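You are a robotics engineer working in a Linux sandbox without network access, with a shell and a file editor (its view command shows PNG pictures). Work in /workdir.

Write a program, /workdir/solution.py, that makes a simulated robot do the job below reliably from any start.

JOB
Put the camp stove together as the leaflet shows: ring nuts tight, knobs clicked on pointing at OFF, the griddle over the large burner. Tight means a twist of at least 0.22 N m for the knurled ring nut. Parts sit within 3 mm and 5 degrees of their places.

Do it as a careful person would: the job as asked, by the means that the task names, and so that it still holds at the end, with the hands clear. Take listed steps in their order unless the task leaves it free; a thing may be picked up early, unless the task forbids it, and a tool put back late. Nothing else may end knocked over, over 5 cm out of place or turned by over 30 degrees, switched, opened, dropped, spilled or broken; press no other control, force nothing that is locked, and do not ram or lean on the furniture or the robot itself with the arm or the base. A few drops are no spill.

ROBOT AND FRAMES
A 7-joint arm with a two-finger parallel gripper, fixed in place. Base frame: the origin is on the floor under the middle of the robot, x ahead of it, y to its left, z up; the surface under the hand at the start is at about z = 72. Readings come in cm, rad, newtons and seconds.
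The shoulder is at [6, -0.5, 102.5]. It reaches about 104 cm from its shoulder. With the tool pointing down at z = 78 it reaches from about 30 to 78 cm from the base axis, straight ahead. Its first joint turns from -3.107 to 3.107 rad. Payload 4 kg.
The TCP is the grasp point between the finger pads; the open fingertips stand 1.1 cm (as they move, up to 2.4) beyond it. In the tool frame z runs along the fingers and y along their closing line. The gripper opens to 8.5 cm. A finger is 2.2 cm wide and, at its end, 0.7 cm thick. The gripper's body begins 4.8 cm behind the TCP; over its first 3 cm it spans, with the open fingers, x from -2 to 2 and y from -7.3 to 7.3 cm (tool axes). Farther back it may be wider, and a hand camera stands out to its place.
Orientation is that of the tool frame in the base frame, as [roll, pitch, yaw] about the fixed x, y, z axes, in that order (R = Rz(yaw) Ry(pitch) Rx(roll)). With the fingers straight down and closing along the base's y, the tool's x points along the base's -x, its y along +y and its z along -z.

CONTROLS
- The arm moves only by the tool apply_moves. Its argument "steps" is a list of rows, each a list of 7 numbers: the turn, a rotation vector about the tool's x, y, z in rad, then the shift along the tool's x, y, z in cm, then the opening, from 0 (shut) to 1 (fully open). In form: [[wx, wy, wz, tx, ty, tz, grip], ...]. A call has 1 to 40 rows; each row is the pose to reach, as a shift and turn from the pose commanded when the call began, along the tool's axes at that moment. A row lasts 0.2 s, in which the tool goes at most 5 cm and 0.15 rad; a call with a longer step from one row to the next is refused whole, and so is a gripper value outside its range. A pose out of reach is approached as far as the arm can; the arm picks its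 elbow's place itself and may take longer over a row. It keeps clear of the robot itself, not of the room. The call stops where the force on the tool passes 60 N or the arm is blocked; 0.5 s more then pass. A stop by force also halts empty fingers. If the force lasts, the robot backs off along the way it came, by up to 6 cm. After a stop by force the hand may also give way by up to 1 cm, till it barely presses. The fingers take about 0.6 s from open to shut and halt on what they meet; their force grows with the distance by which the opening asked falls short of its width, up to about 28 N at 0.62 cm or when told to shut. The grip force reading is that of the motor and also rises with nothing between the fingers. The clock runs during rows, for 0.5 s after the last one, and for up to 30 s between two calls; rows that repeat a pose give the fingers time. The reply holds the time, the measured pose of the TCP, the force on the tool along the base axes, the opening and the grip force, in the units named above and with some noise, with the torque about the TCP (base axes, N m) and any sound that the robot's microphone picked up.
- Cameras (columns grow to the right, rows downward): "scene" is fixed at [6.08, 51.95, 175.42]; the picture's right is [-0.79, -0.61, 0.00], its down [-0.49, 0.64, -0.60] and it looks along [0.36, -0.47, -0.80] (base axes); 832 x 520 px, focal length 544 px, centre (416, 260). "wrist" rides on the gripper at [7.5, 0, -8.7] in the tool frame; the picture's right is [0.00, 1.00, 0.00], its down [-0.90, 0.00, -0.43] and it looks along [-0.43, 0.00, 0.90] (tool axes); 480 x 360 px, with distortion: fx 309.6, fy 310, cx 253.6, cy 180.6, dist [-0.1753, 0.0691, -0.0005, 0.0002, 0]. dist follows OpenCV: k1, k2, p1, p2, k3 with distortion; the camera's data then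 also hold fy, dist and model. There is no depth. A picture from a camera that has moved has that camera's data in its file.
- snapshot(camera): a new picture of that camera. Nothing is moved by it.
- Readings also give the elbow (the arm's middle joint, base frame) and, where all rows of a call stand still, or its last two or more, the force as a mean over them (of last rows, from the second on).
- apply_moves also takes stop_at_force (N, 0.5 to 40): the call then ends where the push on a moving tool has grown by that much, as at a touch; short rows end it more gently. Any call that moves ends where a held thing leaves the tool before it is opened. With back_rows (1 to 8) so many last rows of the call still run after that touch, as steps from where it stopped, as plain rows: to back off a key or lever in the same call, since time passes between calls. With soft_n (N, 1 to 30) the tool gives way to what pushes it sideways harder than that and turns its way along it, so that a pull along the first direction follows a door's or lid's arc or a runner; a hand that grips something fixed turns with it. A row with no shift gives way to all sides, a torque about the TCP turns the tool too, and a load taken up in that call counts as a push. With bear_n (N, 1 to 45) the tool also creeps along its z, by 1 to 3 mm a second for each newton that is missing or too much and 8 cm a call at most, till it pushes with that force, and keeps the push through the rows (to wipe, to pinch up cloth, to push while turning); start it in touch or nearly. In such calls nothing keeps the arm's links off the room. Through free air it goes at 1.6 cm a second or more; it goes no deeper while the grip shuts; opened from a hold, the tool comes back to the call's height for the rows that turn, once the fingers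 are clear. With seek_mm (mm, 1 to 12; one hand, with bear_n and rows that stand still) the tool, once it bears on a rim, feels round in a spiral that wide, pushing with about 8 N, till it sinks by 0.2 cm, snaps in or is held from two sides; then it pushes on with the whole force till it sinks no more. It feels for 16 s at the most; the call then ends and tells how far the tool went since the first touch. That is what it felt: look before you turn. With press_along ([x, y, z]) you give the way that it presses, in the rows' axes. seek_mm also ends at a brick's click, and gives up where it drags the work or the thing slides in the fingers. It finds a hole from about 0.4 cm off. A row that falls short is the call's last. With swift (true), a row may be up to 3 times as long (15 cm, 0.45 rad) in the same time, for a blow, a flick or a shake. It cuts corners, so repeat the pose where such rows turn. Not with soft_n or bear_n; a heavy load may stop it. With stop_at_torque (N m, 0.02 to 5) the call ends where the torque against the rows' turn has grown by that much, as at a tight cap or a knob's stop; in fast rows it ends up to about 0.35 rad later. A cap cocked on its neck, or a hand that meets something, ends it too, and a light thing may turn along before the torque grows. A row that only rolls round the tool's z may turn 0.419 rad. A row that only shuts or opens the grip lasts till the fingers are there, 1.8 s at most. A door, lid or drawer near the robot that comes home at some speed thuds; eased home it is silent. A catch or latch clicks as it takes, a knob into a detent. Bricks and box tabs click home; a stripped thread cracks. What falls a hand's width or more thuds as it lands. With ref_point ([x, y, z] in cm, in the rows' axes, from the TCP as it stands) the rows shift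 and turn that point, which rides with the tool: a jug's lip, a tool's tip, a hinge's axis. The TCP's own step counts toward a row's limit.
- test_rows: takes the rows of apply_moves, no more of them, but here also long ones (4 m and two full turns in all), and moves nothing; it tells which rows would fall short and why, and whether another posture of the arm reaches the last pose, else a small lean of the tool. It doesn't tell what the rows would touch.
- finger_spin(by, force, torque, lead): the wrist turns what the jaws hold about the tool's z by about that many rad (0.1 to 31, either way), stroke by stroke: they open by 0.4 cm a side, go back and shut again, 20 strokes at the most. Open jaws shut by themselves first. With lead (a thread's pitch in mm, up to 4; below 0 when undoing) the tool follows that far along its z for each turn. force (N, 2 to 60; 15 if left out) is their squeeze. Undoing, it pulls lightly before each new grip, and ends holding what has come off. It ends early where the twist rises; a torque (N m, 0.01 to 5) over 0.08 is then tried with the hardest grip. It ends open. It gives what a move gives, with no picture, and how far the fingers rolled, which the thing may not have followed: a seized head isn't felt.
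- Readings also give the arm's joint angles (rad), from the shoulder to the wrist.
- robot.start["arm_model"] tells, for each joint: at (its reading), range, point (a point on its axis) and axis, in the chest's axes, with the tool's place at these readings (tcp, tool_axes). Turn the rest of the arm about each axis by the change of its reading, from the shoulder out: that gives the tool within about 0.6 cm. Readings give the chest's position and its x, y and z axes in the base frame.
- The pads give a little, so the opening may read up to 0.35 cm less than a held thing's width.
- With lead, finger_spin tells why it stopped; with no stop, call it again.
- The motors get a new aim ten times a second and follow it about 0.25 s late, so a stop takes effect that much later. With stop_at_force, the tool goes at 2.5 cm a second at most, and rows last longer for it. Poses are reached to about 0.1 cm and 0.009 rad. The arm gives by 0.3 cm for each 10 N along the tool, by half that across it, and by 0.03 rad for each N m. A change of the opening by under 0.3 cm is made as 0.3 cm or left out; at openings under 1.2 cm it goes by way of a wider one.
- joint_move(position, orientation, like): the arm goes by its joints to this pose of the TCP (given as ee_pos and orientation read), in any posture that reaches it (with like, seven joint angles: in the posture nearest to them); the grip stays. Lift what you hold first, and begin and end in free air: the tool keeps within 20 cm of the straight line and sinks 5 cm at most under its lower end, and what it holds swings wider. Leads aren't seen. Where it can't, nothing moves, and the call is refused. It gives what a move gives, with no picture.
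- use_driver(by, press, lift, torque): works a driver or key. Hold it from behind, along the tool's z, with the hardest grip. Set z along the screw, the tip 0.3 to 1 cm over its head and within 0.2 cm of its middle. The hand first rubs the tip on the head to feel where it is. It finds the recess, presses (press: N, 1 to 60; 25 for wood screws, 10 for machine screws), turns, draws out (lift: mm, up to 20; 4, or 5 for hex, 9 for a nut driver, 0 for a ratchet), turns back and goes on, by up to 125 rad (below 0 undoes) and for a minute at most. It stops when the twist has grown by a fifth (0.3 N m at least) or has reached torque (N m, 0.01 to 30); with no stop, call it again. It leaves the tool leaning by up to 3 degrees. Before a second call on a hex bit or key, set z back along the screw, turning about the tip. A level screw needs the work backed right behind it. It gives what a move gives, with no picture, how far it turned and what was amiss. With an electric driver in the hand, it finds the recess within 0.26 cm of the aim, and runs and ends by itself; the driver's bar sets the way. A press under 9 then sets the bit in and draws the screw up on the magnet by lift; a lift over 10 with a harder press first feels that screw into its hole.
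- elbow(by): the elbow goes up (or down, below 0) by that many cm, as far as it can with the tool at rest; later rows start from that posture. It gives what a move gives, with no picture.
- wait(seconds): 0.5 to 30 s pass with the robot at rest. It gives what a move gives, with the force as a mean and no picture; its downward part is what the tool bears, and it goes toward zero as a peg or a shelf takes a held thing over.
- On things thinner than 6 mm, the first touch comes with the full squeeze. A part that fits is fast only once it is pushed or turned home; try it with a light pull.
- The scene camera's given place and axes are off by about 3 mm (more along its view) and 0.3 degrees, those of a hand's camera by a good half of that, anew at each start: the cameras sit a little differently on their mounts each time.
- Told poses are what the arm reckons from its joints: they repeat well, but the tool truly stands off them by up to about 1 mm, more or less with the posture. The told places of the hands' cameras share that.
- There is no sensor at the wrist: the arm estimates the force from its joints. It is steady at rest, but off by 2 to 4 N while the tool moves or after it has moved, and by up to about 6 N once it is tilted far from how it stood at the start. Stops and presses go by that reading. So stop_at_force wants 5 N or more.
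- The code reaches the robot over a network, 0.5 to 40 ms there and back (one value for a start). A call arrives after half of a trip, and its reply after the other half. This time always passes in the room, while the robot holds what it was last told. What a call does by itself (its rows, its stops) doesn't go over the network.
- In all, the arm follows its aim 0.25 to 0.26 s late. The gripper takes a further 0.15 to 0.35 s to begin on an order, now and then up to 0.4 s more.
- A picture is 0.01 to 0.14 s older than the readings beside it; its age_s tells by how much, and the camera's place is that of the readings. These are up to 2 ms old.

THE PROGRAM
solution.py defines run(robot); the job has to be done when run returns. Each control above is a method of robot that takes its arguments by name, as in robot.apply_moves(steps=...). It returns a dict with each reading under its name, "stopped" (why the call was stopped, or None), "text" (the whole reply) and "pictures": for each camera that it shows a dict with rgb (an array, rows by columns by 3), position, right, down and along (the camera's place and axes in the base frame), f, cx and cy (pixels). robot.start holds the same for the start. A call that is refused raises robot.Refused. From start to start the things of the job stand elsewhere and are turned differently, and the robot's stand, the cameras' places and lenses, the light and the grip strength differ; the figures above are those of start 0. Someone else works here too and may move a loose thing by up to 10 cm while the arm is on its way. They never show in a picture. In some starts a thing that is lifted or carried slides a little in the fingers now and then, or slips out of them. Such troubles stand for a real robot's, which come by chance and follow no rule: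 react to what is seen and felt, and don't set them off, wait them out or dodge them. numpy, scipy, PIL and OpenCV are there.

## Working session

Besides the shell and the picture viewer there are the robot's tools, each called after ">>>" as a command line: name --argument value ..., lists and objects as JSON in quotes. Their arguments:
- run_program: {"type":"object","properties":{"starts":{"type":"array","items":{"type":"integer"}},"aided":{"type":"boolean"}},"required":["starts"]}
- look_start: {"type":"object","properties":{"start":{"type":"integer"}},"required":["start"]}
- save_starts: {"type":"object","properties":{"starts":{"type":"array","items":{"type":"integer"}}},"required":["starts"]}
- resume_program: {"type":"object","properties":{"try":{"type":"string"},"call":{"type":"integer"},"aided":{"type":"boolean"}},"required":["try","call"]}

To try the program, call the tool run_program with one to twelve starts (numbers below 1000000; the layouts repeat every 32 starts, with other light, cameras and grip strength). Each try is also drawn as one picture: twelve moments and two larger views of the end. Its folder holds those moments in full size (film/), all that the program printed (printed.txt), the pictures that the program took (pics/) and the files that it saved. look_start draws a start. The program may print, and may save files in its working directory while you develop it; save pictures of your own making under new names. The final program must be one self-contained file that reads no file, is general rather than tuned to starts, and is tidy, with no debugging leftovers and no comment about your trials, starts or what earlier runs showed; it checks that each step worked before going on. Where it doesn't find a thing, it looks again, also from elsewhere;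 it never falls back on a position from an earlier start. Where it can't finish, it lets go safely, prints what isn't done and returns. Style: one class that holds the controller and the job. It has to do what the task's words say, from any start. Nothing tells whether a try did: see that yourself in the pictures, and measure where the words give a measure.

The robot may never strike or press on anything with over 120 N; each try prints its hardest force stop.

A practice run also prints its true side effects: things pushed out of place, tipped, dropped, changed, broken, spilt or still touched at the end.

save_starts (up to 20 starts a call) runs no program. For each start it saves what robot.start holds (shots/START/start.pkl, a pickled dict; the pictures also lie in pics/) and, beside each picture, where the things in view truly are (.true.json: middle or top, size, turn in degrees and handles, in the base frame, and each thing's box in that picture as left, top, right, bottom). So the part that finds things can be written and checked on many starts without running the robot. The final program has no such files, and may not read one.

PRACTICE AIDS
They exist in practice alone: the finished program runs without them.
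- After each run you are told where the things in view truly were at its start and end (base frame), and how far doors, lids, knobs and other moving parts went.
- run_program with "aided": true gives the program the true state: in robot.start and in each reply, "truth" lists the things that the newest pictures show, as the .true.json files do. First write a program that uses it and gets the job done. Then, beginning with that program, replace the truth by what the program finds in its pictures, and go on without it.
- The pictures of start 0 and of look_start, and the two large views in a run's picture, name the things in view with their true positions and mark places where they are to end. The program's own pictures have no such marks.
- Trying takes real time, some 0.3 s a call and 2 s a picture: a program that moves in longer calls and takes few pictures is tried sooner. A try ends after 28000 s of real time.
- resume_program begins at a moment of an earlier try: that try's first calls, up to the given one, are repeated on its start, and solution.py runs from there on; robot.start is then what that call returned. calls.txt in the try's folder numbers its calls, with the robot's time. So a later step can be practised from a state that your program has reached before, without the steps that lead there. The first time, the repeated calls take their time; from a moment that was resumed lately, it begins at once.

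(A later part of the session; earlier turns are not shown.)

```bash
cd /workdir && sed -n 520,790p src/50_job.py
```

```text
        found = fit([view], outline, guess, (0.2, 0.08, 0.2, 0.03, 0.05, 0.01))
        found.pose = inverse(self.tool) @ found.pose @ inverse(pads) @ pose
        return found

    def check_hold(self, view):
        """Makes sure that the part is still held, and measures it anew if it has slid."""
        held = self.held
        if not self.holding():
            raise RuntimeError(f'the {held.kind.name} has slipped out')
        if held.kind.family == 'shield':
            return
        seen = held.seen
        found = max((self.fit_held(view, seen.pose, search) for search in (False, True)), key=lambda f: f.match)
        before, now = (project(view, carry(self.tool @ pose, held.outline[:, :3]))
                       for pose in (seen.pose, found.pose))
        trusted = found.match > max(0.35, 0.6 * seen.match) and found.seen > 0.15
        if trusted and np.linalg.norm(now - before, axis=1).mean() > 2.5:
            held.pose, held.seen = found.pose @ inverse(seen.pose) @ held.pose, found
        if tilt_of(inverse(held.grasp.held) @ held.pose) > MOST_SAG:
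            raise RuntimeError(f'the {held.kind.name} has turned in the fingers')
        if held.kind is KNOB:
            found = fit_pointer(view, self.tool @ held.pose)
            if found.match > 0.6:
                held.pose = held.pose @ turn(z=yaw_of(inverse(self.tool @ held.pose) @ found.pose))

    def let_go(self):
        """Opens the fingers round the held part, and returns the pose in which it is left."""
        pose, opening, self.held = self.tool @ self.held.pose, self.held.grasp.opening, None
        self.set_jaws(opening)
        return pose

    def set_down(self):
        """Puts a shield back, and another part on a free patch of the table, as upright as the hand can get it."""
        held = self.held
        shield = held.kind.family == 'shield'
        goal = held.part.pose @ inverse(held.pose) if shield else self.plan_rest()
        self.travel(lifted(goal, [3.5])[0])
        for aside in (0.0, 0.25, -0.25, 0.5, -0.5, 0.0) if shield else (0.0,):
            self.move(lifted(goal @ shift(y=aside), [3.5])[0])
            if self.press_down(goal @ shift(y=aside), 6.0, 0.2)[0] < SLOT_DEPTH - 0.3:
                break
        self.lost = self.let_go()[:3, 3]
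        self.move(backed(self.aim, [6.0])[0], 2.0)

    def plan_rest(self):
        """The tool pose for set_down; a part that is held by its faces stays on its side."""
        held, solids = self.held, self.solids()
        upright = inverse(held.pose)
        axis = np.cross(upright[:3, 2], -UP)
        axis /= np.linalg.norm(axis) + 1e-9
        tilts, yaws = (grid.ravel() for grid in np.meshgrid(np.radians(np.arange(0, 91, 5)), ALL_YAWS))
        poses = np.array([turn(z=yaw) @ turn(*axis * tilt) @ upright for tilt, yaw in zip(tilts, yaws)])
        touch = lowest(poses, part_spheres(held.kind, held.pose))
        drops = np.maximum(touch + 0.15 - lowest(poses, hand_spheres(held.grasp.opening)), 0)
        poses[:, 2, 3] += drops - touch
        spots = [shift(*around_arm(radius, azimuth, TABLE_Z))
                 for radius in np.arange(44, 73, 4) for azimuth in np.arange(-1.3, 1.31, 0.08)]
        probe = np.array([[0.0, 0.0, 1.0, held.kind.radius + 3.0 * (tilt_of(upright) < 2.3)]])
        spots = [spot for spot in spots if inside(self.table, spot[:3, 3]) > 10 and clearance(spot, probe, solids) > 3]
        best, least = None, np.inf
        for rank, spot in enumerate(sorted(spots, key=lambda spot: apart(spot, self.tool))[::2]):
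            costs = pose_costs(spot @ poses, held.grasp.opening, near(solids, spot), TABLE_Z)
            costs += 6 * np.abs(tilts - PI / 2 * abs(upright[2, 1])) + drops + 0.03 * apart(spot, self.tool)
            if costs.min() < least:
                best, least = spot @ poses[costs.argmin()], costs.min()
            if least < 1.5 + rank / 2:
                break
        if best is None:
            raise RuntimeError(f'there is no room to put the {held.kind.name} down')
        return best

    # -------------------------------------------------------------- fitting

    def follow_stove(self, step, view):
        """The seat of a step as a view shows it."""
        kind = self.held.kind
        view = copy_of(view)
        if kind is not SUPPORT and kind.family != 'shield':
            shape = np.vstack([circle(kind.radius, z)[:, :3] for z in (0, kind.height)])
            blank_out(view, carry(self.tool @ self.held.pose, shape))
        if fit([view], STOVE_SHELL, self.stove, (0.1, 0.1, 0.02, 0, 0, 0.005)).match < 0.22:
            self.find_stove(self.views_round(self.stove))
            raise RuntimeError('the stove is not where it was')
        seat = self.stove @ step.seat
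        if step.guide is not None:
            found = fit([view], step.guide, seat, (0.1, 0.1, 0, 0, 0, 0), 4.0)
            if found.match > 0.5 and found.seen > 0.5:
                inward = (seat - found.pose)[:3, 3]
                return shift(*inward * min(1.0, step.play / (np.linalg.norm(inward) + 1e-9))) @ found.pose
        return seat

    def put_on(self, step):
        """Carries the held part over its place and lowers it home."""
        kind, grasp, part = step.kind, self.held.grasp, self.held.part
        seat = self.stove @ step.seat
        poses, costs = self.placings(step, seat, self.held.pose, grasp.opening)
        if np.isinf(costs.min()):
            raise RuntimeError(f'the {kind.name} cannot be put on as it is held')
        spin = turn(z=step.yaws[np.argmin(costs + 0.05 * np.abs(roll_of(poses) - roll_of(self.tool)))])
        goal = seat @ spin @ inverse(self.held.pose)
        aside = goal[:3, 0] * (1, 1, 0) * (0.0 if step.guide is None or kind is SUPPORT else -0.9 * kind.radius)
        self.travel(lifted(shift(*aside) @ goal, [8.0])[0])
        view = self.look()
        self.check_hold(view)
        seat = self.follow_stove(step, view) @ spin
        self.lower(step, seat)
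        if kind is KNOB:
            self.snap_on(seat)
        self.lost = self.let_go()[:3, 3]
        if kind is NUT:
            self.tighten(seat, NUT_TRAVEL)
        self.move(backed(self.aim, [6.0])[0], 2.0)
        if kind is not NUT and kind is not KNOB and not self.sits_at(step, seat, part):
            raise RuntimeError(f'the {kind.name} is not in its place')
        part.pose = seat

    def lower(self, step, seat):
        """Lowers the held part till it rests on its seat; where it catches, tries again close by."""
        for offset in SEARCH_OFFSETS:
            for _ in range(3):
                hover = lifted(seat @ shift(*offset) @ inverse(self.held.pose), [step.hover])[0]
                self.move(hover)
                self.check_hold(self.look())
                goal = seat @ shift(*offset) @ inverse(self.held.pose)
                if alike(lifted(goal, [step.hover])[0], hover, 0.1, 0.03):
                    break
            self.move(lifted(goal, [step.hover])[0])
            if self.press_down(goal, step.force)[0] < step.slack:
                return
            self.move(lifted(self.aim, [0.5])[0], 1.0)
        raise RuntimeError(f'the {step.kind.name} does not go home')

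    def knob_error(self, seat):
        """Looks by how much the held knob has to turn to point as it should."""
        self.check_hold(self.look())
        return wrap(yaw_of(seat) - yaw_of(self.tool @ self.held.pose))

    def snap_on(self, seat):
        """Slides the knob down its spindle, points it and presses it till it clicks.

        A knob holds as it points when it clicks, so one that has turned meanwhile is drawn off again.
        """
        def home():
            return shift(z=(seat - self.aim @ self.held.pose)[2, 3]) @ self.aim

        for force in (28.0, 32.0, 36.0):
            self.press_down(home(), 20.0, -0.15)
            error = self.knob_error(seat)
            if abs(error) > 0.02:
                self.move(self.aim @ self.held.pose @ turn(z=error) @ inverse(self.held.pose))
            heard = self.press_down(home(), force, force / 20)[1].get('heard')
            if abs(self.knob_error(seat)) < 0.06 and 'snap' in str(heard):
                return
            self.move(lifted(home(), [0.6])[0], 0.2)
        raise RuntimeError('the knob does not click on as it should')

    def spin(self, **options):
        """Turns the nut with the fingers; returns how far that takes it down, and whether it came tight."""
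        reply = self.read(self.robot.finger_spin(lead=math.copysign(NUT_LEAD, options['by']), **options))
        self.aim = self.tool
        if self.width < 2 * NUT.radius + 0.5:
            self.set_jaws(self.opening)
        return abs(reply['fingers rolled']) * NUT_LEAD / (20 * PI), 'torque asked' in (reply['stopped'] or '')

    def tighten(self, seat, height):
        """Runs a nut down its post from a height till it is tight.

        Each turn starts with the wrist at one end of its best half turn. A nut that should be down
        is first eased, since the twist is felt only as it rises; one that jams on the way is undone.
        """
        self.opening, tight = 2 * NUT.radius + 1.4, False
        for _ in range(8):
            upright = tool_pose(azimuth_of(seat[:3, 3]) + math.copysign(PI / 2, self.joints[6]))
            level = max(height, 0.0) + WALLS['nut'][0] + fingertip(2 * NUT.radius)
            self.travel(shift(*seat[:3, 3]) @ shift(z=level) @ upright)
            if height < 0.05:
                self.spin(by=-1.5, force=40.0)
            way, tight = self.spin(by=11.0, force=20.0, torque=NUT_TORQUE)
            height -= way
            if tight:
                break
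        if tight and height > 0.3:
            self.spin(by=-min((NUT_TRAVEL - height) / NUT_LEAD * 20 * PI + 3.0, 31.0), force=30.0)
        if not tight or height > 0.3:
            raise RuntimeError('the ring nut does not come tight')

    def sits_at(self, step, seat, part):
        """Looks whether the part that was let go sits in its place."""
        if step.kind.family == 'shield':
            return self.measure_shield(part, seat) and in_place(step, seat, part.pose)
        views = []
        for roll in (None, -1.3, 1.3):
            views.append(self.look() if roll is None else self.look_at(seat[:3, 3], 20.0, 0.4, roll))
            found = fit(views, step.kind.outline, seat, (0.15, 0.15, 0.1, 0.02, 0.02, 0.1), 5.0)
            if found.match > 0.35 and alike(found.pose, seat, 0.27, 0.08):
                return True
        return False

    # -------------------------------------------------------------- the whole job

    def recover(self):
        """Gets the hand empty and clear after a mishap."""
        if self.holding():
            self.move(lifted(self.aim, [3.0])[0], 1.0)
            self.set_down()
            return
        if self.held is not None:
            self.lost, self.held = (self.tool @ self.held.pose)[:3, 3], None
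        elif self.opening < self.width:
            self.set_jaws(self.width + 1.4)
        if self.tool[2, 3] < CLEAR_Z:
            self.move(backed(self.aim, [4.0])[0], 2.0)

    def work_on(self, step, part):
        """Does what a part needs next, and tells whether it is fitted then; a fallen one is first stood up."""
        seat = self.stove @ step.seat
        if step.kind is NUT and apart(part.pose, seat) < 0.5 and tilt_of(part.pose) < 0.2:
            self.lost = seat[:3, 3]
            self.tighten(seat, min(part.pose[2, 3] - seat[2, 3], NUT_TRAVEL))
            self.move(backed(self.aim, [6.0])[0], 2.0)
        elif step.kind is KNOB or not in_place(step, seat, part.pose):
            if part is self.stray:
                self.pick(part)
                self.set_down()
                return False
            self.pick(part, step)
            self.put_on(step)
        return True

    def fit_part(self, step):
        """Tries a step till its part is in place."""
        self.failed, self.lost, trouble = [], None, None
        for _ in range(ATTEMPTS):
            try:
                if trouble is not None:
                    self.recover()
                    trouble = None
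                part = self.find_shield(step) if step.kind.family == 'shield' else self.find(step.kind)
                if part is None:
                    trouble = f'no {step.kind.name} was found'
                    break
                if self.work_on(step, part):
                    self.forget(part)
                    self.shields = [other for other in self.shields if other is not part]
                    self.fitted.append(part)
                    return
            except (RuntimeError, self.robot.Refused) as error:
                trouble = error
        raise RuntimeError(trouble or f'the {step.kind.name} does not stay upright')

    def run(self):
        steps = leaflet_steps()
        try:
            self.survey()
            while steps:
                self.fit_part(steps[0])
                steps.pop(0)
        except (RuntimeError, self.robot.Refused) as trouble:
            print(f'Stopped, because {trouble}. Not fitted:', ', '.join(step.kind.name for step in steps))
            with contextlib.suppress(RuntimeError, self.robot.Refused):
                self.recover()
        with contextlib.suppress(RuntimeError, self.robot.Refused):
            self.move(lifted(self.aim, [max(0.0, 108.0 - self.aim[2, 3])])[0])


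def run(robot):
    StoveAssembler(robot).run()
```

```bash
cd /workdir && cat src/45_steps.py && cat tools/dbg.py && cat tools/x_knob2.py && cat tools/s.py && cat tools/q2.py && ls runs | tail -20
```

```text
# ------------------------------------------------------------------ grasps and steps

ALL_YAWS = np.arange(24) * PI / 12
LOWEST_TIP = 0.17
NUT_TRAVEL = 0.9
BOWL_SLOPE = math.radians(21.5)
PITCHES = np.radians((0, -16, -8, 8, 15, 21, 26, 31, 36, 42))
# For the parts that are held across: the height to which the pads reach down, and the middle of the wall.
WALLS = {'nut': (0.33, 0.55), 'cup': (1.4, 1.9), 'ring': (0.65, 1.05), 'top': (0.55, 0.85), 'knob': (0.7, 1.1)}


def grasp_of(pinch, depth, width, opening, yaw, pitch=0.0, lean=0.0, slide=0.0):
    """A grasp whose pads meet at a point of the part, their tips reaching by depth beyond it."""
    pose = shift(*pinch) @ tool_pose(yaw, pitch, lean) @ shift(slide, 0.0, depth - fingertip(width))
    return SimpleNamespace(pose=pose, held=inverse(pose), width=width, opening=opening, cost=2.5 * abs(pitch))


def tip_grasp(pinch, spare, width, opening, yaw, pitch):
    """A grasp whose fingertips end at a point of the part, their lower corners at most spare below it."""
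    slide = max(1.1 - spare / (abs(math.sin(pitch)) + 1e-6), 0.0)
    return grasp_of(pinch, 0.0, width, opening, yaw, pitch, slide=math.copysign(slide, pitch))


def rim_grasps():
    """Pinches of a drip bowl's sloping wall; pads that lean otherwise than the wall tip the bowl into line."""
    grasps = []
    for yaw, side, pitch, excess in itertools.product(
            np.arange(48) * PI / 24, (-1, 1), np.radians((0, -6, 6, 12, 18, 24, 30)), (0.0, 0.11, -0.11, -0.2)):
        pinch = carry(turn(z=yaw), np.array([1.1 * math.sin(pitch), side * 4.04, 1.02 + abs(math.sin(pitch))]))
        grasp = grasp_of(pinch, 0.5, 0.35, 1.3, yaw, pitch, -side * (BOWL_SLOPE + excess))
        grasp.held = grasp_of(pinch, 0.5, 0.35, 1.3, yaw, pitch, -side * BOWL_SLOPE).held
        grasp.cost += 4 * abs(pitch) + 15 * abs(excess)
        grasps.append(grasp)
    return grasps


def shield_grasps(kind):
    """Pinches of a shield's top edge; pads that lean tip the shield about its foot, into line."""
    opening, most = (3.0, 4) if kind is SHORT_SHIELD else (4.4, 8)
    grasps = []
    for yaw, lean in itertools.product((0, PI), np.radians(np.arange(-most, most + 1))):
        grasp = grasp_of((0.0, 0.0, 9.1), 0.9, 0.22, opening, yaw)
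        grasp.pose = shift(z=1.0) @ turn(x=lean) @ shift(z=-1.0) @ grasp.pose
        grasp.cost = 30 * abs(lean)
        grasps.append(grasp)
    return grasps


def prong_grasps():
    """Pinches of a pan support's prong: across its head, or by its flat sides, between which it sags."""
    grasps = []
    for yaw, pitch in itertools.product(ALL_YAWS[::6], np.radians(np.arange(-8, 57, 4))):
        pinch = carry(turn(z=yaw), np.array([-4.13, 0.0, 5.9]))
        grasps += [tip_grasp(pinch, 0.1, 2.05, 3.4, yaw + side, pitch) for side in (-PI / 2, PI / 2)]
        for skew in np.radians((0, -10, 10, -20, 20)):
            grasp = grasp_of(pinch - 0.4 * UP, 0.0, 0.45, 3.4, yaw + skew, pitch)
            grasp.held = grasp_of(pinch - 0.4 * UP, 0.0, 0.45, 3.4, yaw, pitch).held
            grasp.cost += 2.0 + 5 * abs(skew)
            grasps.append(grasp)
    return grasps


def ear_grasps():
    """Pinches of the griddle's ears."""
    return [grasp_of((x, 0.0, 1.25 + 1.1 * abs(math.sin(pitch))), 0.0, 0.4, 2.0, yaw, pitch)
            for x in (-5.18, 5.18) for yaw in (-PI / 2, PI / 2) for pitch in PITCHES]


def wall_grasps(kind, tilt):
    """Grasps across the round wall of a small part in any posture; one on its side also offers its faces."""
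    low, middle = WALLS[kind.family]
    width, opening = 2.92 if kind is KNOB else 2 * kind.radius, 2 * kind.radius + 1.4
    if 0.7 < tilt < PI - 0.7:
        by_faces = [grasp_of((0.0, 0.0, kind.height / 2), 0.7, kind.height, opening, yaw, 0.0, lean)
                    for yaw in ALL_YAWS for lean in (-PI / 2, PI / 2)]
        for grasp in by_faces:
            grasp.cost = 12.0
        return by_faces + [grasp_of((0.0, 0.0, middle), 0.7, width, opening, yaw, pitch)
                           for yaw in ALL_YAWS for pitch in np.radians(np.arange(-120, 121, 8))]
    frame, pitches = np.eye(4), PITCHES
    if tilt > PI / 2:
        frame, pitches, low = shift(z=kind.height) @ turn(x=PI), np.radians(np.arange(-48, 81, 4)), 0.33
    grasps = []
    for yaw, pitch in itertools.product(ALL_YAWS, pitches):
        grasp = tip_grasp((0.0, 0.0, low), low - LOWEST_TIP, width, opening, yaw, pitch)
        grasp.pose = frame @ grasp.pose
        grasp.held, grasp.cost = inverse(grasp.pose), 2.5 * (PI - tilt_of(grasp.pose))
        grasps.append(grasp)
    return grasps


def grasps_for(part):
    """All the ways to hold a part, as tool poses in its frame."""
    if part.kind.family in WALLS:
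        return wall_grasps(part.kind, tilt_of(part.pose))
    if part.kind.family == 'shield':
        return shield_grasps(part.kind)
    return {'bowl': rim_grasps, 'support': prong_grasps, 'griddle': ear_grasps}[part.kind.family]()


def step_of(kind, at, height, hover, guide=None, yaws=ALL_YAWS, force=6.0, slack=0.3, play=0.0):
    """One part's place on the stove.

    It is lowered from hover cm above that place till it presses with the force, and has gone in
    if that is within slack; guide is the outline, about the deck under it, of what it goes onto.
    Where that stands off its own place, the part is set nearer to the right place by the play.
    """
    return SimpleNamespace(kind=kind, seat=shift(*at, height), hover=hover, yaws=yaws, force=force, slack=slack,
                           play=play, guide=None if guide is None else placed(shift(z=-height), guide))


def leaflet_steps():
    post, washer = circle(0.6, 2.9), circle(0.7, 0.3)
    burners = list(zip(POSTS, CUPS, RINGS, TOPS))
    return [
        *(step_of(BOWL, at, 0.0, 3.6, post) for at in POSTS),
        *(step_of(NUT, at, 0.3, 3.3, post, slack=NUT_TRAVEL + 0.3) for at in POSTS),
        *(step_of(cup, at, 1.55, 2.2, post) for at, cup, _, _ in burners),
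        *(step_of(ring, at, 3.45, 1.6, placed(shift(z=1.55), cup.rounds), play=0.07) for at, cup, ring, _ in burners),
        *(step_of(top, at, 4.38, 1.6, placed(shift(z=3.45), ring.rounds), play=0.07) for at, _, ring, top in burners),
        *(step_of(SUPPORT, at, 0.0, 3.0, BOWL.rounds, ALL_YAWS[3::6]) for at in POSTS),
        *(step_of(KNOB, at, 0.3, 2.0, washer, [PI / 2], slack=0.85) for at in SPINDLES),
        step_of(GRIDDLE, POSTS[0], 5.9, 1.8, None, [-PI / 2, PI / 2]),
        *(step_of(SHORT_SHIELD, (x, 1.9), 0.0, 2.7, None, [-PI / 2, PI / 2], 12.0, SLOT_DEPTH - 0.5) for x in (-14.0, 14.0)),
        step_of(LONG_SHIELD, (0.0, 8.7), 0.0, 2.7, None, [0.0, PI], 12.0, SLOT_DEPTH - 0.5)]




# ================================================================== PRACTICE WRAPPER (not in the final file)
import pickle as _pk, time as _tm, io as _io, sys as _sys, base64 as _b64, traceback as _tb
np.set_printoptions(precision=2, suppress=True, linewidth=200)
_KINDS = {k.name: k for k in ROUND_KINDS + [SHORT_SHIELD, LONG_SHIELD]}
_G = SimpleNamespace(n=0, t=0.0, meta={}, job=None, truth=[], stack=[], fits=[])
_RESUME = None
_SKIP = False
class _P(_pk.Pickler):
    def persistent_id(self, o):
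        return o.name if isinstance(o, SimpleNamespace) and any(o is k for k in _KINDS.values()) else None
class _U(_pk.Unpickler):
    def persistent_load(self, n): return _KINDS[n]
def _strip(p): return SimpleNamespace(**{k: v for k, v in vars(p).items() if k != 'views'})
def _state(j):
    d = {k: v for k, v in vars(j).items() if k not in ('robot', 'steps', 'survey', 'hints')}
    d['shields'], d['fitted'] = ([_strip(p) for p in d[k]] for k in ('shields', 'fitted'))
    if j.held is not None: d['held'] = SimpleNamespace(**{**vars(j.held), 'part': _strip(j.held.part)})
    b = _io.BytesIO(); _P(b).dump(d); return b.getvalue()
_LOG = open('log.txt', 'w', buffering=1); _SHORT = []
def _log(*a):
    print(f'[{_G.n:4d} {_G.t:6.1f}]', *a, file=_LOG)
    if a[0] in ('MISHAP in', 'CRASH', 'SKIP', 'REFUSED'): _SHORT.append(f'{_G.n} s{len(_G.job.fitted)} ' + ' '.join(map(str, a[:4]))[:110])
def _d(a, b):
    m = inverse(a) @ b
    return f'{m[:3,3]} {np.degrees(rotvec_of(m)).round(1)}'
class _Robot:
    def __init__(s, r): s.r = r; s.start = r.start; s.Refused = r.Refused
    def __getattr__(s, name):
        f = getattr(s.r, name)
        def call(**kw):
            try: r = f(**kw)
            except s.r.Refused as e:
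                _log('REFUSED', name, str(e)[:200]); raise
            _G.n += 1; _G.t = r.get('time', _G.t)
            if name == 'snapshot':
                j = _G.job; _G.truth = r.get('truth') or []
                _G.meta[_G.n] = dict(tool=j.tool, width=j.width, mount=j.mount, where='/'.join(_G.stack), truth=_G.truth, state=_state(j) if j.leaflet is not None else None)
            else:
                st = r.get('stopped'); _G.last = r
                _G.meta.setdefault('calls', []).append((_G.n, name, '/'.join(_G.stack), r.get('ee_pos'), r.get('orientation'), r.get('joint angles'), r.get('ft_force'), st))
                if st and 'left the tool' in st: _log('SLIP', _G.job.held and _G.job.held.kind.name, 'tool', r['ee_pos'], 'since grip %.1f' % (_G.t - _G.grip[0]), 'moved', np.array(r['ee_pos']) - _G.grip[1])
                if _G.job.held is None: _G.grip = _G.t, np.array(r['ee_pos'])
                if st and 'as much as was asked' not in st: _log('STOP', name, st[:260], 'w', r.get('width'), 'F', r.get('ft_force'))
                if r.get('heard'): _log('HEARD', r['heard'], '/'.join(_G.stack))
                if any('out of reach' in k for k in r): _log('OUT OF REACH', '/'.join(_G.stack), r['ee_pos'], r['joint angles'])
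                if name in ('elbow', 'joint_move'): _log('  ' + name, _G.meta['calls'][-2:][0][5], r['joint angles'], np.array(r['ee_pos']) - _G.meta['calls'][-2:][0][3])
                if name == 'finger_spin': _log('spin', r.get('fingers rolled'), r['ee_pos'], r['torque'], 'w', r['width'], 'q', r['joint angles'])
            return r
        return call
def _true(kind, pose):
    key = {'ring nut': 'nut', 'griddle': 'griddle'}.get(kind.name, kind.name)
    c = [t for t in _G.truth if key in t['name']]
    if not c: return ''
    t = min(c, key=lambda t: np.hypot(*(np.array(t['centre'][:2]) - pose[:2, 3])))
    return f"TRUE d{np.array(t['centre'])-carry(pose, UP*kind.height/2)} tilt {t['tilt']} yaw {t['yaw']}/{math.degrees(yaw_of(pose)):.0f}"
_fit = fit
def fit(views, outline, pose, *a, **k):
    f = _fit(views, outline, pose, *a, **k); f.start = pose; _G.fits.append(f); return f
def _fs(f): return f'm{f.match:.2f} s{f.seen:.2f} {_d(f.start, f.pose)}'
def _wrap(name, after=None):
    f = getattr(StoveAssembler, name, None)
    if f is None: return
    def g(self, *a, **k):
        _G.stack.append(name); n0 = len(_G.fits); t0 = _tm.process_time()
        before = SimpleNamespace(held=None if self.held is None else self.held.pose, arg=getattr(a[0], 'pose', None) if a else None)
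        try: r = f(self, *a, **k)
        except RuntimeError as e:
            if not getattr(e, 'told', 0): _log('MISHAP in', '/'.join(_G.stack), ':', e, '|', [_fs(x) for x in _G.fits[n0:][-2:]]); _log('   last', _G.last.get('stopped'), 'F', _G.last.get('ft_force'), 'T', _G.last.get('torque'), 'w', self.width, 'miss', _d(_G.goal, self.tool), 'q', self.joints); e.told = 1
            raise
        finally: _G.stack.pop()
        if after: after(self, a, r, _G.fits[n0:], before, _tm.process_time() - t0)
        return r
    setattr(StoveAssembler, name, g)
def _pol(p): v = to_polar(p); return f'r{v[0]:.0f} az{math.degrees(v[1]):.0f} roll{v[3]:.2f} lean{np.degrees(v[4:]).round()}'
def _survey(j, a, r, F, b, dt):
    _log('survey cpu %.0f' % dt, 'stove', j.stove[:3, 3], round(math.degrees(yaw_of(j.stove)), 1), 'mount', _d(np.eye(4), j.mount), 'rack', j.rack[:2, 3], round(math.degrees(yaw_of(j.rack))), 'leaflet', j.leaflet[:2, 3], round(math.degrees(yaw_of(j.leaflet))))
    L = j.loose_parts(); _log('   ', len(L), [(p.kind.name, *p.pose[:2, 3].round(1).tolist()) for p in L])
_wrap('survey', _survey)
for _n in ('find_stove', 'find_rack', 'find_leaflet'): _wrap(_n, lambda j, a, r, F, b, dt, n=_n: _log(n, np.array([f.match * f.seen ** .5 for f in F[:8]])))
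_agree = agreement
def agreement(views, outline, poses, blur):
    r = _agree(views, outline, poses, blur)
    if len(poses) == 169 and _G.stack[-1:] == ['find_rack']: _log('  gap %.2f' % (r.max() / len(views)))
    return r
_wrap('calibrate', lambda j, a, r, F, b, dt: _log('calibrate', [round(f.match, 2) for f in F[-3:]]))
_wrap('plan', lambda j, a, r, F, b, dt: _log('  plan', _pol(a[0].pose @ r.pose), 'room %.2f' % clearance(a[0].pose @ r.pose, hand_spheres(r.opening), j.solids([a[0]])), 'cpu %.1f' % dt))
_wrap('confirm', lambda j, a, r, F, b, dt: F and _log('  confirm', f'm{max(f.match for f in F[-5:]):.2f} s{F[-1].seen:.2f}', _d(b.arg, a[0].pose), _true(a[0].kind, a[0].pose)))
_wrap('measure_shield', lambda j, a, r, F, b, dt: _log('  shield', _pol(j.tool), _fs(F[-1]), _d(a[1], a[0].pose), _true(a[0].kind, a[0].pose)))
_wrap('pick', lambda j, a, r, F, b, dt: _log('  picked w', j.width, [round(f.match, 2) for f in F[-2:]], 'vs plan', _d(j.held.grasp.held, j.held.pose), 'free', _d(j.held.pose, getattr(j.held, 'seen', j.held).pose)))
_wrap('check_hold', lambda j, a, r, F, b, dt: _log('  hold', 'SLID' if not alike(j.held.pose, b.held, 1e-3, 1) else '', ' | '.join(f'm{f.match:.2f}'  for f in F), _d(b.held, j.held.pose) if j.held.pose is not b.held else '', 'w', j.width, _true(j.held.kind, j.tool @ j.held.pose)))
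_wrap('follow_stove', lambda j, a, r, F, b, dt: _log('  follow', _pol(j.tool), ' | '.join(_fs(f) for f in F[-2:])))
_wrap('press_down', lambda j, a, r, F, b, dt: _log('  press', a[1], 'gap %.2f' % r[0], 'xy', (j.tool - a[0])[:2, 3], 'stopped' if r[1]['stopped'] else 'no stop', r[1]['ft_force']))
_wrap('knob_error', lambda j, a, r, F, b, dt: _log('  knob error %.1f' % math.degrees(r), 'm%.2f' % F[-1].match))
_wrap('sits_at', lambda j, a, r, F, b, dt: _log('  seat', r, ' | '.join(_fs(f) for f in F[-3:]), _true(a[0].kind, a[1])))
_hunt = hunt
def hunt(views, kind, *a):
    f = _hunt(views, kind, *a)
    _log('  stray hunt', kind.name, f and 'm%.2f t%.0f %s' % (f.match, math.degrees(tilt_of(f.pose)), (f.pose @ kind.middle)[:3, 3]), f and _true(kind, f.pose)); return f
_wrap('plan_rest', lambda j, a, r, F, b, dt: _log('  rest', _pol(r), 'part tilt %.0f' % math.degrees(tilt_of(r @ j.held.pose)), 'cpu %.1f' % dt))
for _n in ('put_on', 'tighten', 'recover', 'find', 'look_at', 'sweep', 'set_down', 'find_stray', 'find_shield', 'unwind', 'lower', 'snap_on'): _wrap(_n)
_send = StoveAssembler.send
def _sd(self, poses, **k): _G.goal = poses[-1]; return _send(self, poses, **k)
StoveAssembler.send = _sd
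_fit_part = StoveAssembler.fit_part
def _fp(self, step):
    _log('STEP', len(self.fitted), step.kind.name)
    _G.meta[f'step{len(self.fitted)}'] = (_G.n, _state(self)); _pk.dump(_G.meta, open('meta.pkl', 'wb'))
    try: return _fit_part(self, step)
    except RuntimeError as e:
        if not _SKIP: raise
        _log('SKIP', step.kind.name, e); self.fitted.append(SimpleNamespace(kind=step.kind, pose=self.stove @ step.seat))
StoveAssembler.fit_part = _fp
def run(robot):
    j = _G.job = StoveAssembler(_Robot(robot))
    if _RESUME:
        _G.n = _RESUME[0]; vars(j).update(_U(_io.BytesIO(_b64.b64decode(_RESUME[1]))).load())
        j.survey = lambda: None; j.read(robot.start); j.aim = j.tool
        global leaflet_steps
        rest = leaflet_steps()[len(j.fitted):][:_RESUME[2]]; leaflet_steps = lambda: rest
    try: j.run()
    except Exception: _log('CRASH', _tb.format_exc()[-90:]); _tb.print_exc(file=_LOG)
    _log('END fitted', len(j.fitted), 'cpu %.0f' % _tm.process_time())
    print(*_SHORT[:5], f'fitted {len(j.fitted)}, {len(_SHORT)} notes', sep='\n')
    _pk.dump(_G.meta, open('meta.pkl', 'wb'))

_all = leaflet_steps()
leaflet_steps = lambda: [_all[12], _all[13]]
_ke = StoveAssembler.knob_error
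_G.done = set()
def _ke2(self, seat):
    e = _ke(self, seat); n = len(self.fitted)
    if n not in _G.done:
        _G.done.add(n); return e + (0.085, -0.16)[n]
    return e
StoveAssembler.knob_error = _ke2
# s.py RUNPREFIX : summary of mishaps and of the key numbers
import sys,glob,re
for d in sorted(glob.glob(f'/workdir/runs/{sys.argv[1]}*')):
    L=open(d+'/log.txt').read().split('\n'); print('==',d.split('/')[-1],L[-2][:60]); step=''; k=0
    for l in L:
        if 'STEP' in l: step=l.split('STEP')[1].strip()
        if any(w in l for w in ('MISHAP','SLIP','thud','crack','CRASH','REFUSED','stray')) and 'was stopped: stopped in row' not in l or ('STOP a' in l and 'left the tool' not in l):
            k+=1
            if k<int(sys.argv[2] if sys.argv[2:] else 8): print('  ',step,l[:190])
import pickle,sys
M=pickle.load(open(f'/workdir/runs/{sys.argv[1]}/meta.pkl','rb'))
for c in M['calls']:
    if int(sys.argv[2])<=c[0]<=int(sys.argv[3]): print(c[0],c[2],c[3],c[4],c[6],(c[7] or '')[:60])
034_start156
035_start156
036_start156
036_start3
037_start157
037_start158
037_start159
037_start160
037_start161
037_start162
037_start163
037_start164
037_start165
037_start166
037_start167
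037_start168
038_start167
039_start165
039_start167
039_start2004
```

```bash
cd /workdir && sed -n 1,200p runs/039_start167/log.txt | tail -70 | cut -c1-220; python3 tools/q2.py 039_start167 180 210
```

```text
[ 113  249.4] STEP 1 knob
[ 113  249.4]   plan r63 az103 roll1.50 lean[-0. -0.] room 4.76 cpu 0.2
[ 115  252.3]   confirm m0.97 s1.00 [0.03 0.14 0.  ] [ 0.   0.  -1.7] TRUE d[ 23.76 -19.46   5.32] tilt 0 yaw -47.0/-83
[ 115  252.3]   plan r63 az103 roll1.47 lean[-0.  0.] room 4.69 cpu 0.2
[ 117  254.8]   confirm m0.98 s1.00 [-0.02  0.02  0.  ] [0.  0.  0.5] TRUE d[ 23.74 -19.48   5.32] tilt 0 yaw -47.0/-83
[ 122  260.3]   picked w 3.0 [0.83, 0.88] vs plan [-0.07 -0.02 -0.12] [ 0.1 -0.  -0.4] free [ 0.01  0.03 -0.08] [-0.6 -0.3  0. ]
[ 124  269.1] OUT OF REACH put_on [20.56, 37.03, 88.45] [1.934, 0.613, 1.108, 1.941, -0.66, 1.007, -1.326]
[ 124  269.1]   elbow [1.934, 0.613, 1.108, 1.943, -0.661, 1.007, -1.326] [1.934, 0.613, 1.108, 1.941, -0.66, 1.007, -1.326] [0.   0.04 0.02]
[ 125  269.1]   hold SLID m0.90 | m0.88 | m0.99 [-0.04  0.15  0.1 ] [0.9 0.2 0. ] w 3.0 TRUE d[-4.2   4.65 -8.06] tilt 0 yaw -47.0/43
[ 125  269.1]   follow r40 az69 roll-2.01 lean[-0.  0.] m0.87 s0.44 [ 0.01 -0.02  0.01] [ 0.  0. -0.] | m0.98 s1.00 [-0.   -0.01  0.  ] [0. 0. 0.]
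[ 127  270.8]   hold  m0.94 | m0.94 | m0.99 [ 0. -0.  0.] [-0.   0.  -0.1] w 3.0 TRUE d[-5.34  5.79 -1.93] tilt 0 yaw -47.0/43
[ 129  274.5]   press 6.0 gap 0.23 xy [ 0.01 -0.02] stopped [-0.8, -4.0, 2.2]
[ 130  275.2]   press 20.0 gap 0.22 xy [0. 0.] no stop [-0.9, -4.3, 4.0]
[ 131  275.2]   hold  m0.94 | m0.94 | m0.99 [ 0. -0.  0.] [ 0.  -0.   0.3] w 3.0 TRUE d[-5.34  5.78 -0.2 ] tilt 0 yaw -47.0/44
[ 131  275.2]   knob error -0.3 m0.99
[ 133  279.2] HEARD snap put_on/snap_on/press_down
[ 133  279.2]   press 28.0 gap -0.50 xy [-0.05  0.04] no stop [-2.1, -6.3, 24.7]
[ 134  279.2]   hold SLID m0.42 | m0.95 | m0.99 [ 0.  -0.1  0.6] [ 0.2 -0.3  0.6] w 3.11 TRUE d[-5.35  5.84 -0.08] tilt 0 yaw -47.0/35
[ 134  279.2]   knob error 8.6 m0.99
[ 137  284.2] OUT OF REACH put_on/snap_on [21.62, 35.94, 79.87] [1.464, 0.602, 0.417, 2.026, -0.396, 0.599, -1.751]
[ 137  284.2]   elbow [1.812, 0.764, 0.963, 2.04, -0.862, 0.819, -1.3] [1.464, 0.602, 0.417, 2.026, -0.396, 0.599, -1.751] [0. 0. 0.]
[ 140  288.3]   press 20.0 gap 0.61 xy [ 0.02 -0.03] no stop [-1.4, -2.2, 2.4]
[ 141  288.3]   hold SLID m0.24 | m0.92 | m0.99 [-0.02 -0.02 -0.5 ] [ 0.  -0.1 -0.7] w 3.0 TRUE d[-5.36  5.88 -0.1 ] tilt 0 yaw -47.0/34
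[ 141  288.3]   knob error 9.2 m0.99
[ 143  293.0]   press 32.0 gap -0.63 xy [-0.03  0.02] no stop [-3.6, -5.0, 25.2]
[ 144  293.0]   hold SLID m0.24 | m0.65 | m0.99 [ 0.03 -0.03  0.77] [ 2.5  0.3 -9.1] w 3.11 TRUE d[-5.41  5.89 -0.12] tilt 0 yaw -47.0/35
[ 144  293.0]   knob error 8.8 m0.99
[ 147  297.1] OUT OF REACH put_on/snap_on [21.58, 35.94, 79.63] [1.421, 0.595, 0.354, 2.04, -0.36, 0.56, -1.62]
[ 147  297.1]   elbow [1.421, 0.595, 0.356, 2.04, -0.36, 0.56, -1.62] [1.421, 0.595, 0.354, 2.04, -0.36, 0.56, -1.62] [0. 0. 0.]
[ 149  300.1] HEARD pop put_on/snap_on
[ 149  300.1] MISHAP in put_on/snap_on : the arm fell short of a pose | ['m0.65 s0.88 [14.19 41.09 75.46] [ 3.6  3.5 43.5]', 'm0.99 s1.00 [ 0.   -0.01  0.  ] [-0.   0.  -0.4]']
[ 149  300.1]    last None F [-0.8, 0.0, 1.0] T [0.06, -0.11, 0.01] w 3.07 miss [ 0.11 -0.02 -0.37] [-0.1  0.2  0.7] q [1.431, 0.578, 0.374, 2.033, -0.349, 0.586, -1.639]
[ 150  301.8]   rest r44 az40 roll0.51 lean[-0. -4.] part tilt 0 cpu 0.4
[ 153  312.9]   press 6.0 gap 0.05 xy [0.02 0.04] stopped [1.3, -1.7, 1.8]
[ 161  330.8] OUT OF REACH find/find_stray/look_at [37.44, 23.11, 92.29] [0.066, 0.389, -0.333, 1.93, -0.358, 0.892, 2.719]
[ 161  330.8]   elbow [-0.309, 0.529, -0.888, 1.916, 0.003, 0.841, 2.36] [0.066, 0.389, -0.333, 1.93, -0.358, 0.892, 2.719] [-0.05  0.02  0.06]
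[ 164  333.0]   stray hunt knob m0.72 t0 [39.44 28.35 73.02] 
[ 166  346.1] OUT OF REACH find/find_stray/look_at [36.55, 29.37, 81.94] [1.363, 0.607, 0.396, 2.068, 0.494, 0.463, -1.824]
[ 166  346.1]   elbow [1.745, 0.796, 1.007, 2.084, -0.506, 0.469, -0.855] [1.363, 0.607, 0.396, 2.068, 0.494, 0.463, -1.824] [-0.02  0.04  0.01]
[ 171  360.7] OUT OF REACH find/find_stray/look_at [39.88, 25.3, 81.92] [0.101, 0.653, -0.356, 1.943, -0.328, 0.614, 2.747]
[ 171  360.7]   elbow [-0.293, 0.922, -1.044, 1.927, 0.59, 0.681, 1.895] [0.101, 0.653, -0.356, 1.943, -0.328, 0.614, 2.747] [ 0.01 -0.01  0.05]
[ 174  364.3]   stray hunt knob m0.78 t0 [39.48 28.33 73.02] 
[ 174  364.3]   plan r44 az40 roll1.32 lean[-0. -0.] room 2.65 cpu 0.2
[ 176  370.1]   confirm m0.98 s1.00 [-0.01  0.01  0.  ] [0.  0.  0.4] 
[ 176  370.1]   plan r44 az40 roll1.32 lean[-0. -0.] room 2.56 cpu 0.2
[ 178  373.1]   confirm m0.99 s1.00 [-0.01 -0.03  0.  ] [0.  0.  0.5] TRUE d[-23.3   13.37   5.32] tilt 0 yaw -47.0/147
[ 183  378.6]   picked w 2.92 [0.8, 0.87] vs plan [-0.02  0.06 -0.  ] [ 0.  -0.1  0.3] free [-0.02  0.03 -0.09] [-0.1 -1.  -0.1]
[ 185  383.7]   hold SLID m0.90 | m0.90 | m0.98 [-0.16  0.08 -0.02] [ 0.3  0.2 -0.4] w 2.92 TRUE d[-3.73  6.13 -7.91] tilt 0 yaw -47.0/43
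[ 185  383.7]   follow r38 az68 roll-0.97 lean[-0.  0.] m0.80 s0.56 [ 0.    0.02 -0.01] [0. 0. 0.] | m0.97 s1.00 [ 0.01 -0.02  0.  ] [0. 0. 0.]
[ 187  385.4]   hold  m0.87 | m0.87 | m0.98 [ 0. -0.  0.] [ 0.  0. -0.] w 2.92 TRUE d[-5.34  5.84 -1.99] tilt 0 yaw -47.0/43
[ 189  389.0]   press 6.0 gap 0.11 xy [0.01 0.  ] stopped [0.7, -2.8, 2.6]
[ 190  389.7]   press 20.0 gap 0.11 xy [-0.01  0.01] no stop [0.7, -2.8, 2.5]
[ 191  389.7]   hold  m0.91 | m0.91 | m0.99 [ 0. -0.  0.] [ 0.  -0.  -0.1] w 2.92 TRUE d[-5.34  5.78 -0.1 ] tilt 0 yaw -47.0/43
[ 191  389.7]   knob error 0.3 m0.99
[ 192  392.6] HEARD snap put_on/snap_on/press_down
[ 192  392.6]   press 28.0 gap -0.59 xy [ 0.04 -0.01] no stop [0.7, -6.9, 21.6]
[ 193  392.6]   hold SLID m0.26 | m0.69 | m0.98 [-0.03 -0.07  0.73] [ 0.6  0.8 -4.7] w 2.92 TRUE d[-5.43  5.87 -0.13] tilt 0 yaw -47.0/39
[ 193  392.6]   knob error 4.3 m0.98
[ 196  396.9] HEARD pop put_on/snap_on
[ 196  396.9] OUT OF REACH put_on/snap_on [21.74, 35.97, 79.9] [1.45, 0.6, 0.407, 2.028, -0.398, 0.592, -0.539]
[ 196  396.9]   elbow [1.545, 0.627, 0.545, 2.032, -0.527, 0.627, -0.407] [1.45, 0.6, 0.407, 2.028, -0.398, 0.592, -0.539] [-0.05  0.04  0.11]
[ 198  399.7]   press 20.0 gap 0.25 xy [-0.04  0.  ] no stop [-0.2, -1.2, 3.5]
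[ 199  399.7]   hold  m0.67 | m0.68 | m0.98 [ 0. -0.  0.] [ 0.  -0.  -0.8] w 2.92 TRUE d[-5.37  5.86 -0.23] tilt 0 yaw -47.0/38
[ 199  399.7]   knob error 5.5 m0.98
[ 201  403.9] HEARD snap put_on/snap_on/press_down
[ 201  403.9]   press 32.0 gap -0.29 xy [0.06 0.  ] no stop [1.3, -6.8, 29.3]
[ 202  403.9]   hold SLID m0.22 | m0.61 | m0.98 [-0.09  0.09  0.26] [-0.6 -1.9 -1.1] w 2.96 TRUE d[-5.3   5.88  0.03] tilt 0 yaw -47.0/42
[ 202  403.9]   knob error 1.0 m0.98
[ 203  406.0] HEARD pop put_on
[ 206  411.6] END fitted 2 cpu 89
180 pick [39.49, 28.35, 75.09] [-3.142, -0.001, 2.035] [0.6, -2.0, 1.9] 
181 pick [39.49, 28.35, 75.09] [-3.142, -0.001, 2.035] [0.7, -1.9, 2.0] 
183 pick [39.49, 28.34, 77.06] [3.14, -0.001, 2.035] [-0.6, -1.8, 0.0] 
184 put_on [20.15, 35.6, 88.3] [3.14, 0.002, 0.227] [1.3, 0.0, 1.6] 
186 put_on/lower [21.74, 35.89, 82.38] [3.138, -0.009, 0.227] [0.4, -0.8, 0.5] 
188 put_on/lower [21.76, 35.91, 82.38] [3.138, -0.009, 0.229] [0.4, -0.6, 0.6] 
189 put_on/lower/press_down [21.75, 35.94, 80.49] [3.138, -0.009, 0.227] [0.7, -2.8, 2.6] stopped in row 11: the force on the tool changed by as much 
190 put_on/snap_on/press_down [21.74, 35.95, 80.49] [3.138, -0.009, 0.229] [0.7, -2.8, 2.5] 
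192 put_on/snap_on/press_down [21.79, 35.93, 79.79] [3.138, -0.003, 0.241] [0.7, -6.9, 21.6] 
194 put_on/snap_on [21.79, 35.93, 79.79] [3.135, -0.003, 0.241] [2.8, -5.5, 12.0] 
195 put_on/snap_on [21.79, 35.93, 79.79] [3.133, -0.005, 0.241] [4.2, -2.7, 0.0] 
196 put_on/snap_on [21.74, 35.97, 79.9] [3.135, -0.004, 0.234] [1.9, -1.7, 2.1] 
197 put_on/snap_on [21.75, 35.91, 80.33] [-3.136, 0.0, 0.234] [0.7, -1.3, 0.4] 
198 put_on/snap_on/press_down [21.74, 35.93, 79.89] [-3.136, 0.0, 0.234] [-0.2, -1.2, 3.5] 
200 put_on/snap_on [21.72, 35.93, 79.9] [-3.138, -0.003, 0.325] [2.0, -0.1, 2.7] 
201 put_on/snap_on/press_down [21.82, 35.94, 79.36] [-3.14, -0.002, 0.332] [1.3, -6.8, 29.3] 
203 put_on [21.77, 35.97, 79.48] [-3.14, -0.002, 0.332] [0.3, 0.3, 0.3] 
204 put_on [21.68, 35.89, 84.15] [-3.14, -0.002, 0.332] [0.8, -0.3, -1.0] 
205 put_on [21.81, 36.04, 85.35] [-3.14, -0.004, 0.332] [-0.8, -1.2, 0.4] 
206  [21.85, 35.96, 107.93] [-3.14, -0.004, 0.332] [0.4, -2.4, 0.1] 
```

```bash
cd /workdir && cat src/25_hand.py && grep -n -i "knob" src/20_outlines.py src/30_vision.py src/32_strays.py src/40_space.py && grep -n -A14 "def fit_pointer" src/*.py && cat src/10_geometry.py
```

```text
# ------------------------------------------------------------------ the hand

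FULL_OPENING = 8.5
CAMERA_IN_HAND = np.array([7.5, 0.0, -8.7])
CAMERA_SLANT = math.atan2(0.43, 0.90)


def fingertip(width):
    """How far the fingertips stand beyond the TCP at an opening."""
    return math.sqrt(5.5 ** 2 - ((width - 1.3) / 2) ** 2) - 3.09


def finger_hulls(width):
    """Convex pieces of both fingers, in the tool frame."""
    tip, gap = fingertip(width), width / 2
    pad = np.vstack([corners(-1.1, 1.1, gap, gap + 0.75, tip - 0.1, tip),
                     corners(-1.1, 1.1, gap, gap + 1.45, tip - 4.0, tip - 3.8)])
    knuckle = np.vstack([corners(-1.4, 1.4, gap + 0.3, gap + 1.7, tip - 4.0, tip - 3.8),
                         corners(-2.0, 2.0, gap + 0.1, gap + 3.0, tip - 6.2, tip - 5.0)])
    link = np.vstack([corners(-2.0, 2.0, gap + 0.1, gap + 3.0, tip - 6.2, tip - 5.0),
                      corners(-2.0, 2.0, 0.6, 6.3 + 0.12 * width, -7.8, -6.5)])
    return [hull * (1, side, 1) for side in (-1, 1) for hull in (pad, knuckle, link)]


src/20_outlines.py:127:KNOB = kind_of('knob', 'red', (0.4, 1.1), [(0.35, 0), (1.6, 0), (1.39, 2.04), (0, 2.04)],
src/20_outlines.py:134:ROUND_KINDS = [BOWL, NUT, *CUPS, *RINGS, *TOPS, SUPPORT, KNOB, GRIDDLE]
src/30_vision.py:232:def fit_pointer(view, knob):
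src/30_vision.py:233:    """Fits the pointer on a knob that may have turned a little from its pose."""
src/30_vision.py:234:    poses = poses_around(knob, (0, 0.32, 0.08), (1, 0.32, 0.08), (5, 0.6, 0.05))
src/30_vision.py:235:    return fit([view], KNOB.marks, ranked([view], KNOB.marks, poses, 1.5)[0], (0.3, 0.3, 0, 0, 0, 0.2))
src/30_vision.py:232:def fit_pointer(view, knob):
src/30_vision.py-233-    """Fits the pointer on a knob that may have turned a little from its pose."""
src/30_vision.py-234-    poses = poses_around(knob, (0, 0.32, 0.08), (1, 0.32, 0.08), (5, 0.6, 0.05))
src/30_vision.py-235-    return fit([view], KNOB.marks, ranked([view], KNOB.marks, poses, 1.5)[0], (0.3, 0.3, 0, 0, 0, 0.2))
src/30_vision.py-236-
src/30_vision.py-237-
src/30_vision.py-238-def spot_parts(view, table_colour):
src/30_vision.py-239-    """The round parts that a view may show on the table; a place may get several kinds.
src/30_vision.py-240-
src/30_vision.py-241-    Those that are not upright have the kind's colour but not its outline.
src/30_vision.py-242-    """
src/30_vision.py-243-    eye, gaze = view.pose[:3, 3], view.pose[:3, 2]
src/30_vision.py-244-    distance = (eye[2] - TABLE_Z) / max(-gaze[2], 0.5)
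src/30_vision.py-245-    parts = []
src/30_vision.py-246-    for kind in ROUND_KINDS:
"""Assembles the camp stove in the order of its leaflet.

Lengths are in cm and angles in rad. Poses are 4 x 4 matrices; a part's origin is the middle of its
underside. The stove's origin is the middle of its deck, x toward the small burner, y to the back.
"""
import contextlib
import itertools
import math
from types import SimpleNamespace

import cv2
import numpy as np
from scipy import ndimage
from scipy.spatial.transform import Rotation

PI = math.pi
UP = np.array([0.0, 0.0, 1.0])
TABLE_Z = 72.0


# ------------------------------------------------------------------ poses

def shift(x=0.0, y=0.0, z=0.0):
    pose = np.eye(4)
    pose[:3, 3] = x, y, z
    return pose


def turn(x=0.0, y=0.0, z=0.0):
    pose = np.eye(4)
    pose[:3, :3] = cv2.Rodrigues(np.array([x, y, z], float))[0]
    return pose


def nudge(step):
    return shift(*step[:3]) @ turn(*step[3:])


def nudges(steps):
    poses = np.tile(np.eye(4), (len(steps), 1, 1))
    poses[:, :3, :3], poses[:, :3, 3] = Rotation.from_rotvec(steps[:, 3:]).as_matrix(), steps[:, :3]
    return poses


def standing(x, y, z, yaw=0.0):
    return shift(x, y, z) @ turn(z=yaw)


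def inverse(pose):
    return np.linalg.inv(pose)


def carry(pose, points):
    return points @ pose[:3, :3].T + pose[:3, 3]


def wrap(angle, period=2 * PI):
    return (angle + period / 2) % period - period / 2


def yaw_of(pose):
    return math.atan2(pose[1, 0] - pose[0, 1], pose[0, 0] + pose[1, 1])


def tilt_of(pose):
    return np.arccos(np.clip(pose[..., 2, 2], -1, 1))


def rotvec_of(pose):
    return Rotation.from_matrix(pose[:3, :3]).as_rotvec()


def apart(a, b):
    """Distance of two poses as seen from above."""
    return float(np.hypot(*(a[:2, 3] - b[:2, 3])))


def alike(a, b, distance, angle):
    change = inverse(a) @ b
    return np.linalg.norm(change[:3, 3]) < distance and np.linalg.norm(rotvec_of(change)) < angle


def corners(x0, x1, y0, y1, z0, z1):
    return np.array([(x, y, z) for x in (x0, x1) for y in (y0, y1) for z in (z0, z1)], float)
```

```bash
cd /workdir && grep -h -B1 -A1 "HEARD snap" runs/037*/log.txt | grep press | cut -c1-120 | head -60
```

```text
[ 306  862.7] HEARD snap put_on/snap_on/press_down
[ 306  862.7]   press 28.0 gap -0.04 xy [ 0.04 -0.01] no stop [-4.9, -5.0, 26.3]
[ 326  891.8] HEARD snap put_on/snap_on/press_down
[ 326  891.8]   press 28.0 gap 0.00 xy [-0.03  0.  ] no stop [-3.1, -5.4, 24.7]
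[ 299  899.4] HEARD snap put_on/snap_on/press_down
[ 299  899.4]   press 28.0 gap -0.39 xy [0.04 0.06] no stop [-3.0, -2.7, 23.1]
[ 321  929.6] HEARD snap put_on/snap_on/press_down
[ 321  929.6]   press 28.0 gap -0.38 xy [-0.02  0.04] no stop [-4.1, -3.1, 21.7]
[ 302  836.5] HEARD snap put_on/snap_on/press_down
[ 302  836.5]   press 28.0 gap -0.25 xy [0.04 0.01] no stop [-2.6, -2.3, 26.9]
[ 322  872.1] HEARD snap put_on/snap_on/press_down
[ 322  872.1]   press 28.0 gap -0.13 xy [-0.01  0.05] stopped [-1.7, 4.0, 1.3]
[ 366  969.3] HEARD snap put_on/snap_on/press_down
[ 366  969.3]   press 28.0 gap -0.05 xy [0.   0.05] stopped [1.0, -0.4, 1.3]
[ 385  999.2] HEARD snap put_on/snap_on/press_down
[ 385  999.2]   press 28.0 gap 0.01 xy [0.07 0.02] stopped [1.6, 0.1, 1.3]
[ 294  826.5] HEARD snap put_on/snap_on/press_down
[ 294  826.5]   press 28.0 gap 0.02 xy [-0.03 -0.01] stopped [1.2, -0.5, 1.3]
[ 313  857.4] HEARD snap put_on/snap_on/press_down
[ 313  857.4]   press 28.0 gap 0.03 xy [-0.02  0.03] stopped [0.4, -0.6, -1.3]
[ 326  891.7] HEARD snap put_on/snap_on/press_down
[ 326  891.7]   press 28.0 gap -0.00 xy [-0.05  0.04] stopped [-1.5, -1.1, -0.7]
[ 347  923.9] HEARD snap put_on/snap_on/press_down
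[ 347  923.9]   press 28.0 gap -0.11 xy [0.03 0.06] no stop [-4.7, -3.5, 26.0]
[ 339  887.9] HEARD snap put_on/snap_on/press_down
[ 339  887.9]   press 28.0 gap 0.06 xy [ 0.01 -0.01] stopped [-0.8, 1.1, 2.4]
[ 358  921.1]   press 28.0 gap -0.07 xy [-0.02 -0.01] stopped [0.1, 4.9, -1.0]
[ 327  894.7] HEARD snap put_on/snap_on/press_down
[ 327  894.7]   press 28.0 gap -0.15 xy [0. 0.] no stop [-3.0, -4.7, 21.7]
[ 347  926.0] HEARD snap put_on/snap_on/press_down
[ 347  926.0]   press 28.0 gap -0.20 xy [-0.04  0.  ] no stop [-4.8, -3.5, 22.5]
[ 296  817.0] HEARD snap put_on/snap_on/press_down
[ 296  817.0]   press 28.0 gap 0.03 xy [-0.03 -0.03] stopped [1.6, -1.0, 0.8]
[ 315  843.7] HEARD snap put_on/snap_on/press_down
[ 315  843.7]   press 28.0 gap 0.06 xy [ 0.02 -0.03] no stop [-0.5, -9.4, 24.5]
[ 295  830.0] HEARD snap put_on/snap_on/press_down
[ 295  830.0]   press 28.0 gap -0.04 xy [-0.01  0.  ] stopped [0.5, -1.2, 0.3]
[ 314  860.6] HEARD snap put_on/snap_on/press_down
[ 314  860.6]   press 28.0 gap -0.09 xy [-0.04  0.05] stopped [-1.5, -0.8, 0.6]
[ 303  857.7] HEARD snap put_on/snap_on/press_down
[ 303  857.7]   press 28.0 gap -0.27 xy [0.06 0.  ] no stop [0.9, -10.7, 22.7]
[ 324  891.5] HEARD snap put_on/snap_on/press_down
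[ 324  891.5]   press 28.0 gap -0.19 xy [0.04 0.02] stopped [-0.5, -2.0, 1.2]
[ 300  831.5] HEARD snap put_on/snap_on/press_down
[ 300  831.5]   press 28.0 gap -0.29 xy [0.  0.1] no stop [-0.3, -4.2, 21.8]
[ 320  864.3] HEARD snap put_on/snap_on/press_down
[ 320  864.3]   press 28.0 gap -0.31 xy [0.05 0.08] no stop [-2.7, -4.1, 23.8]
```

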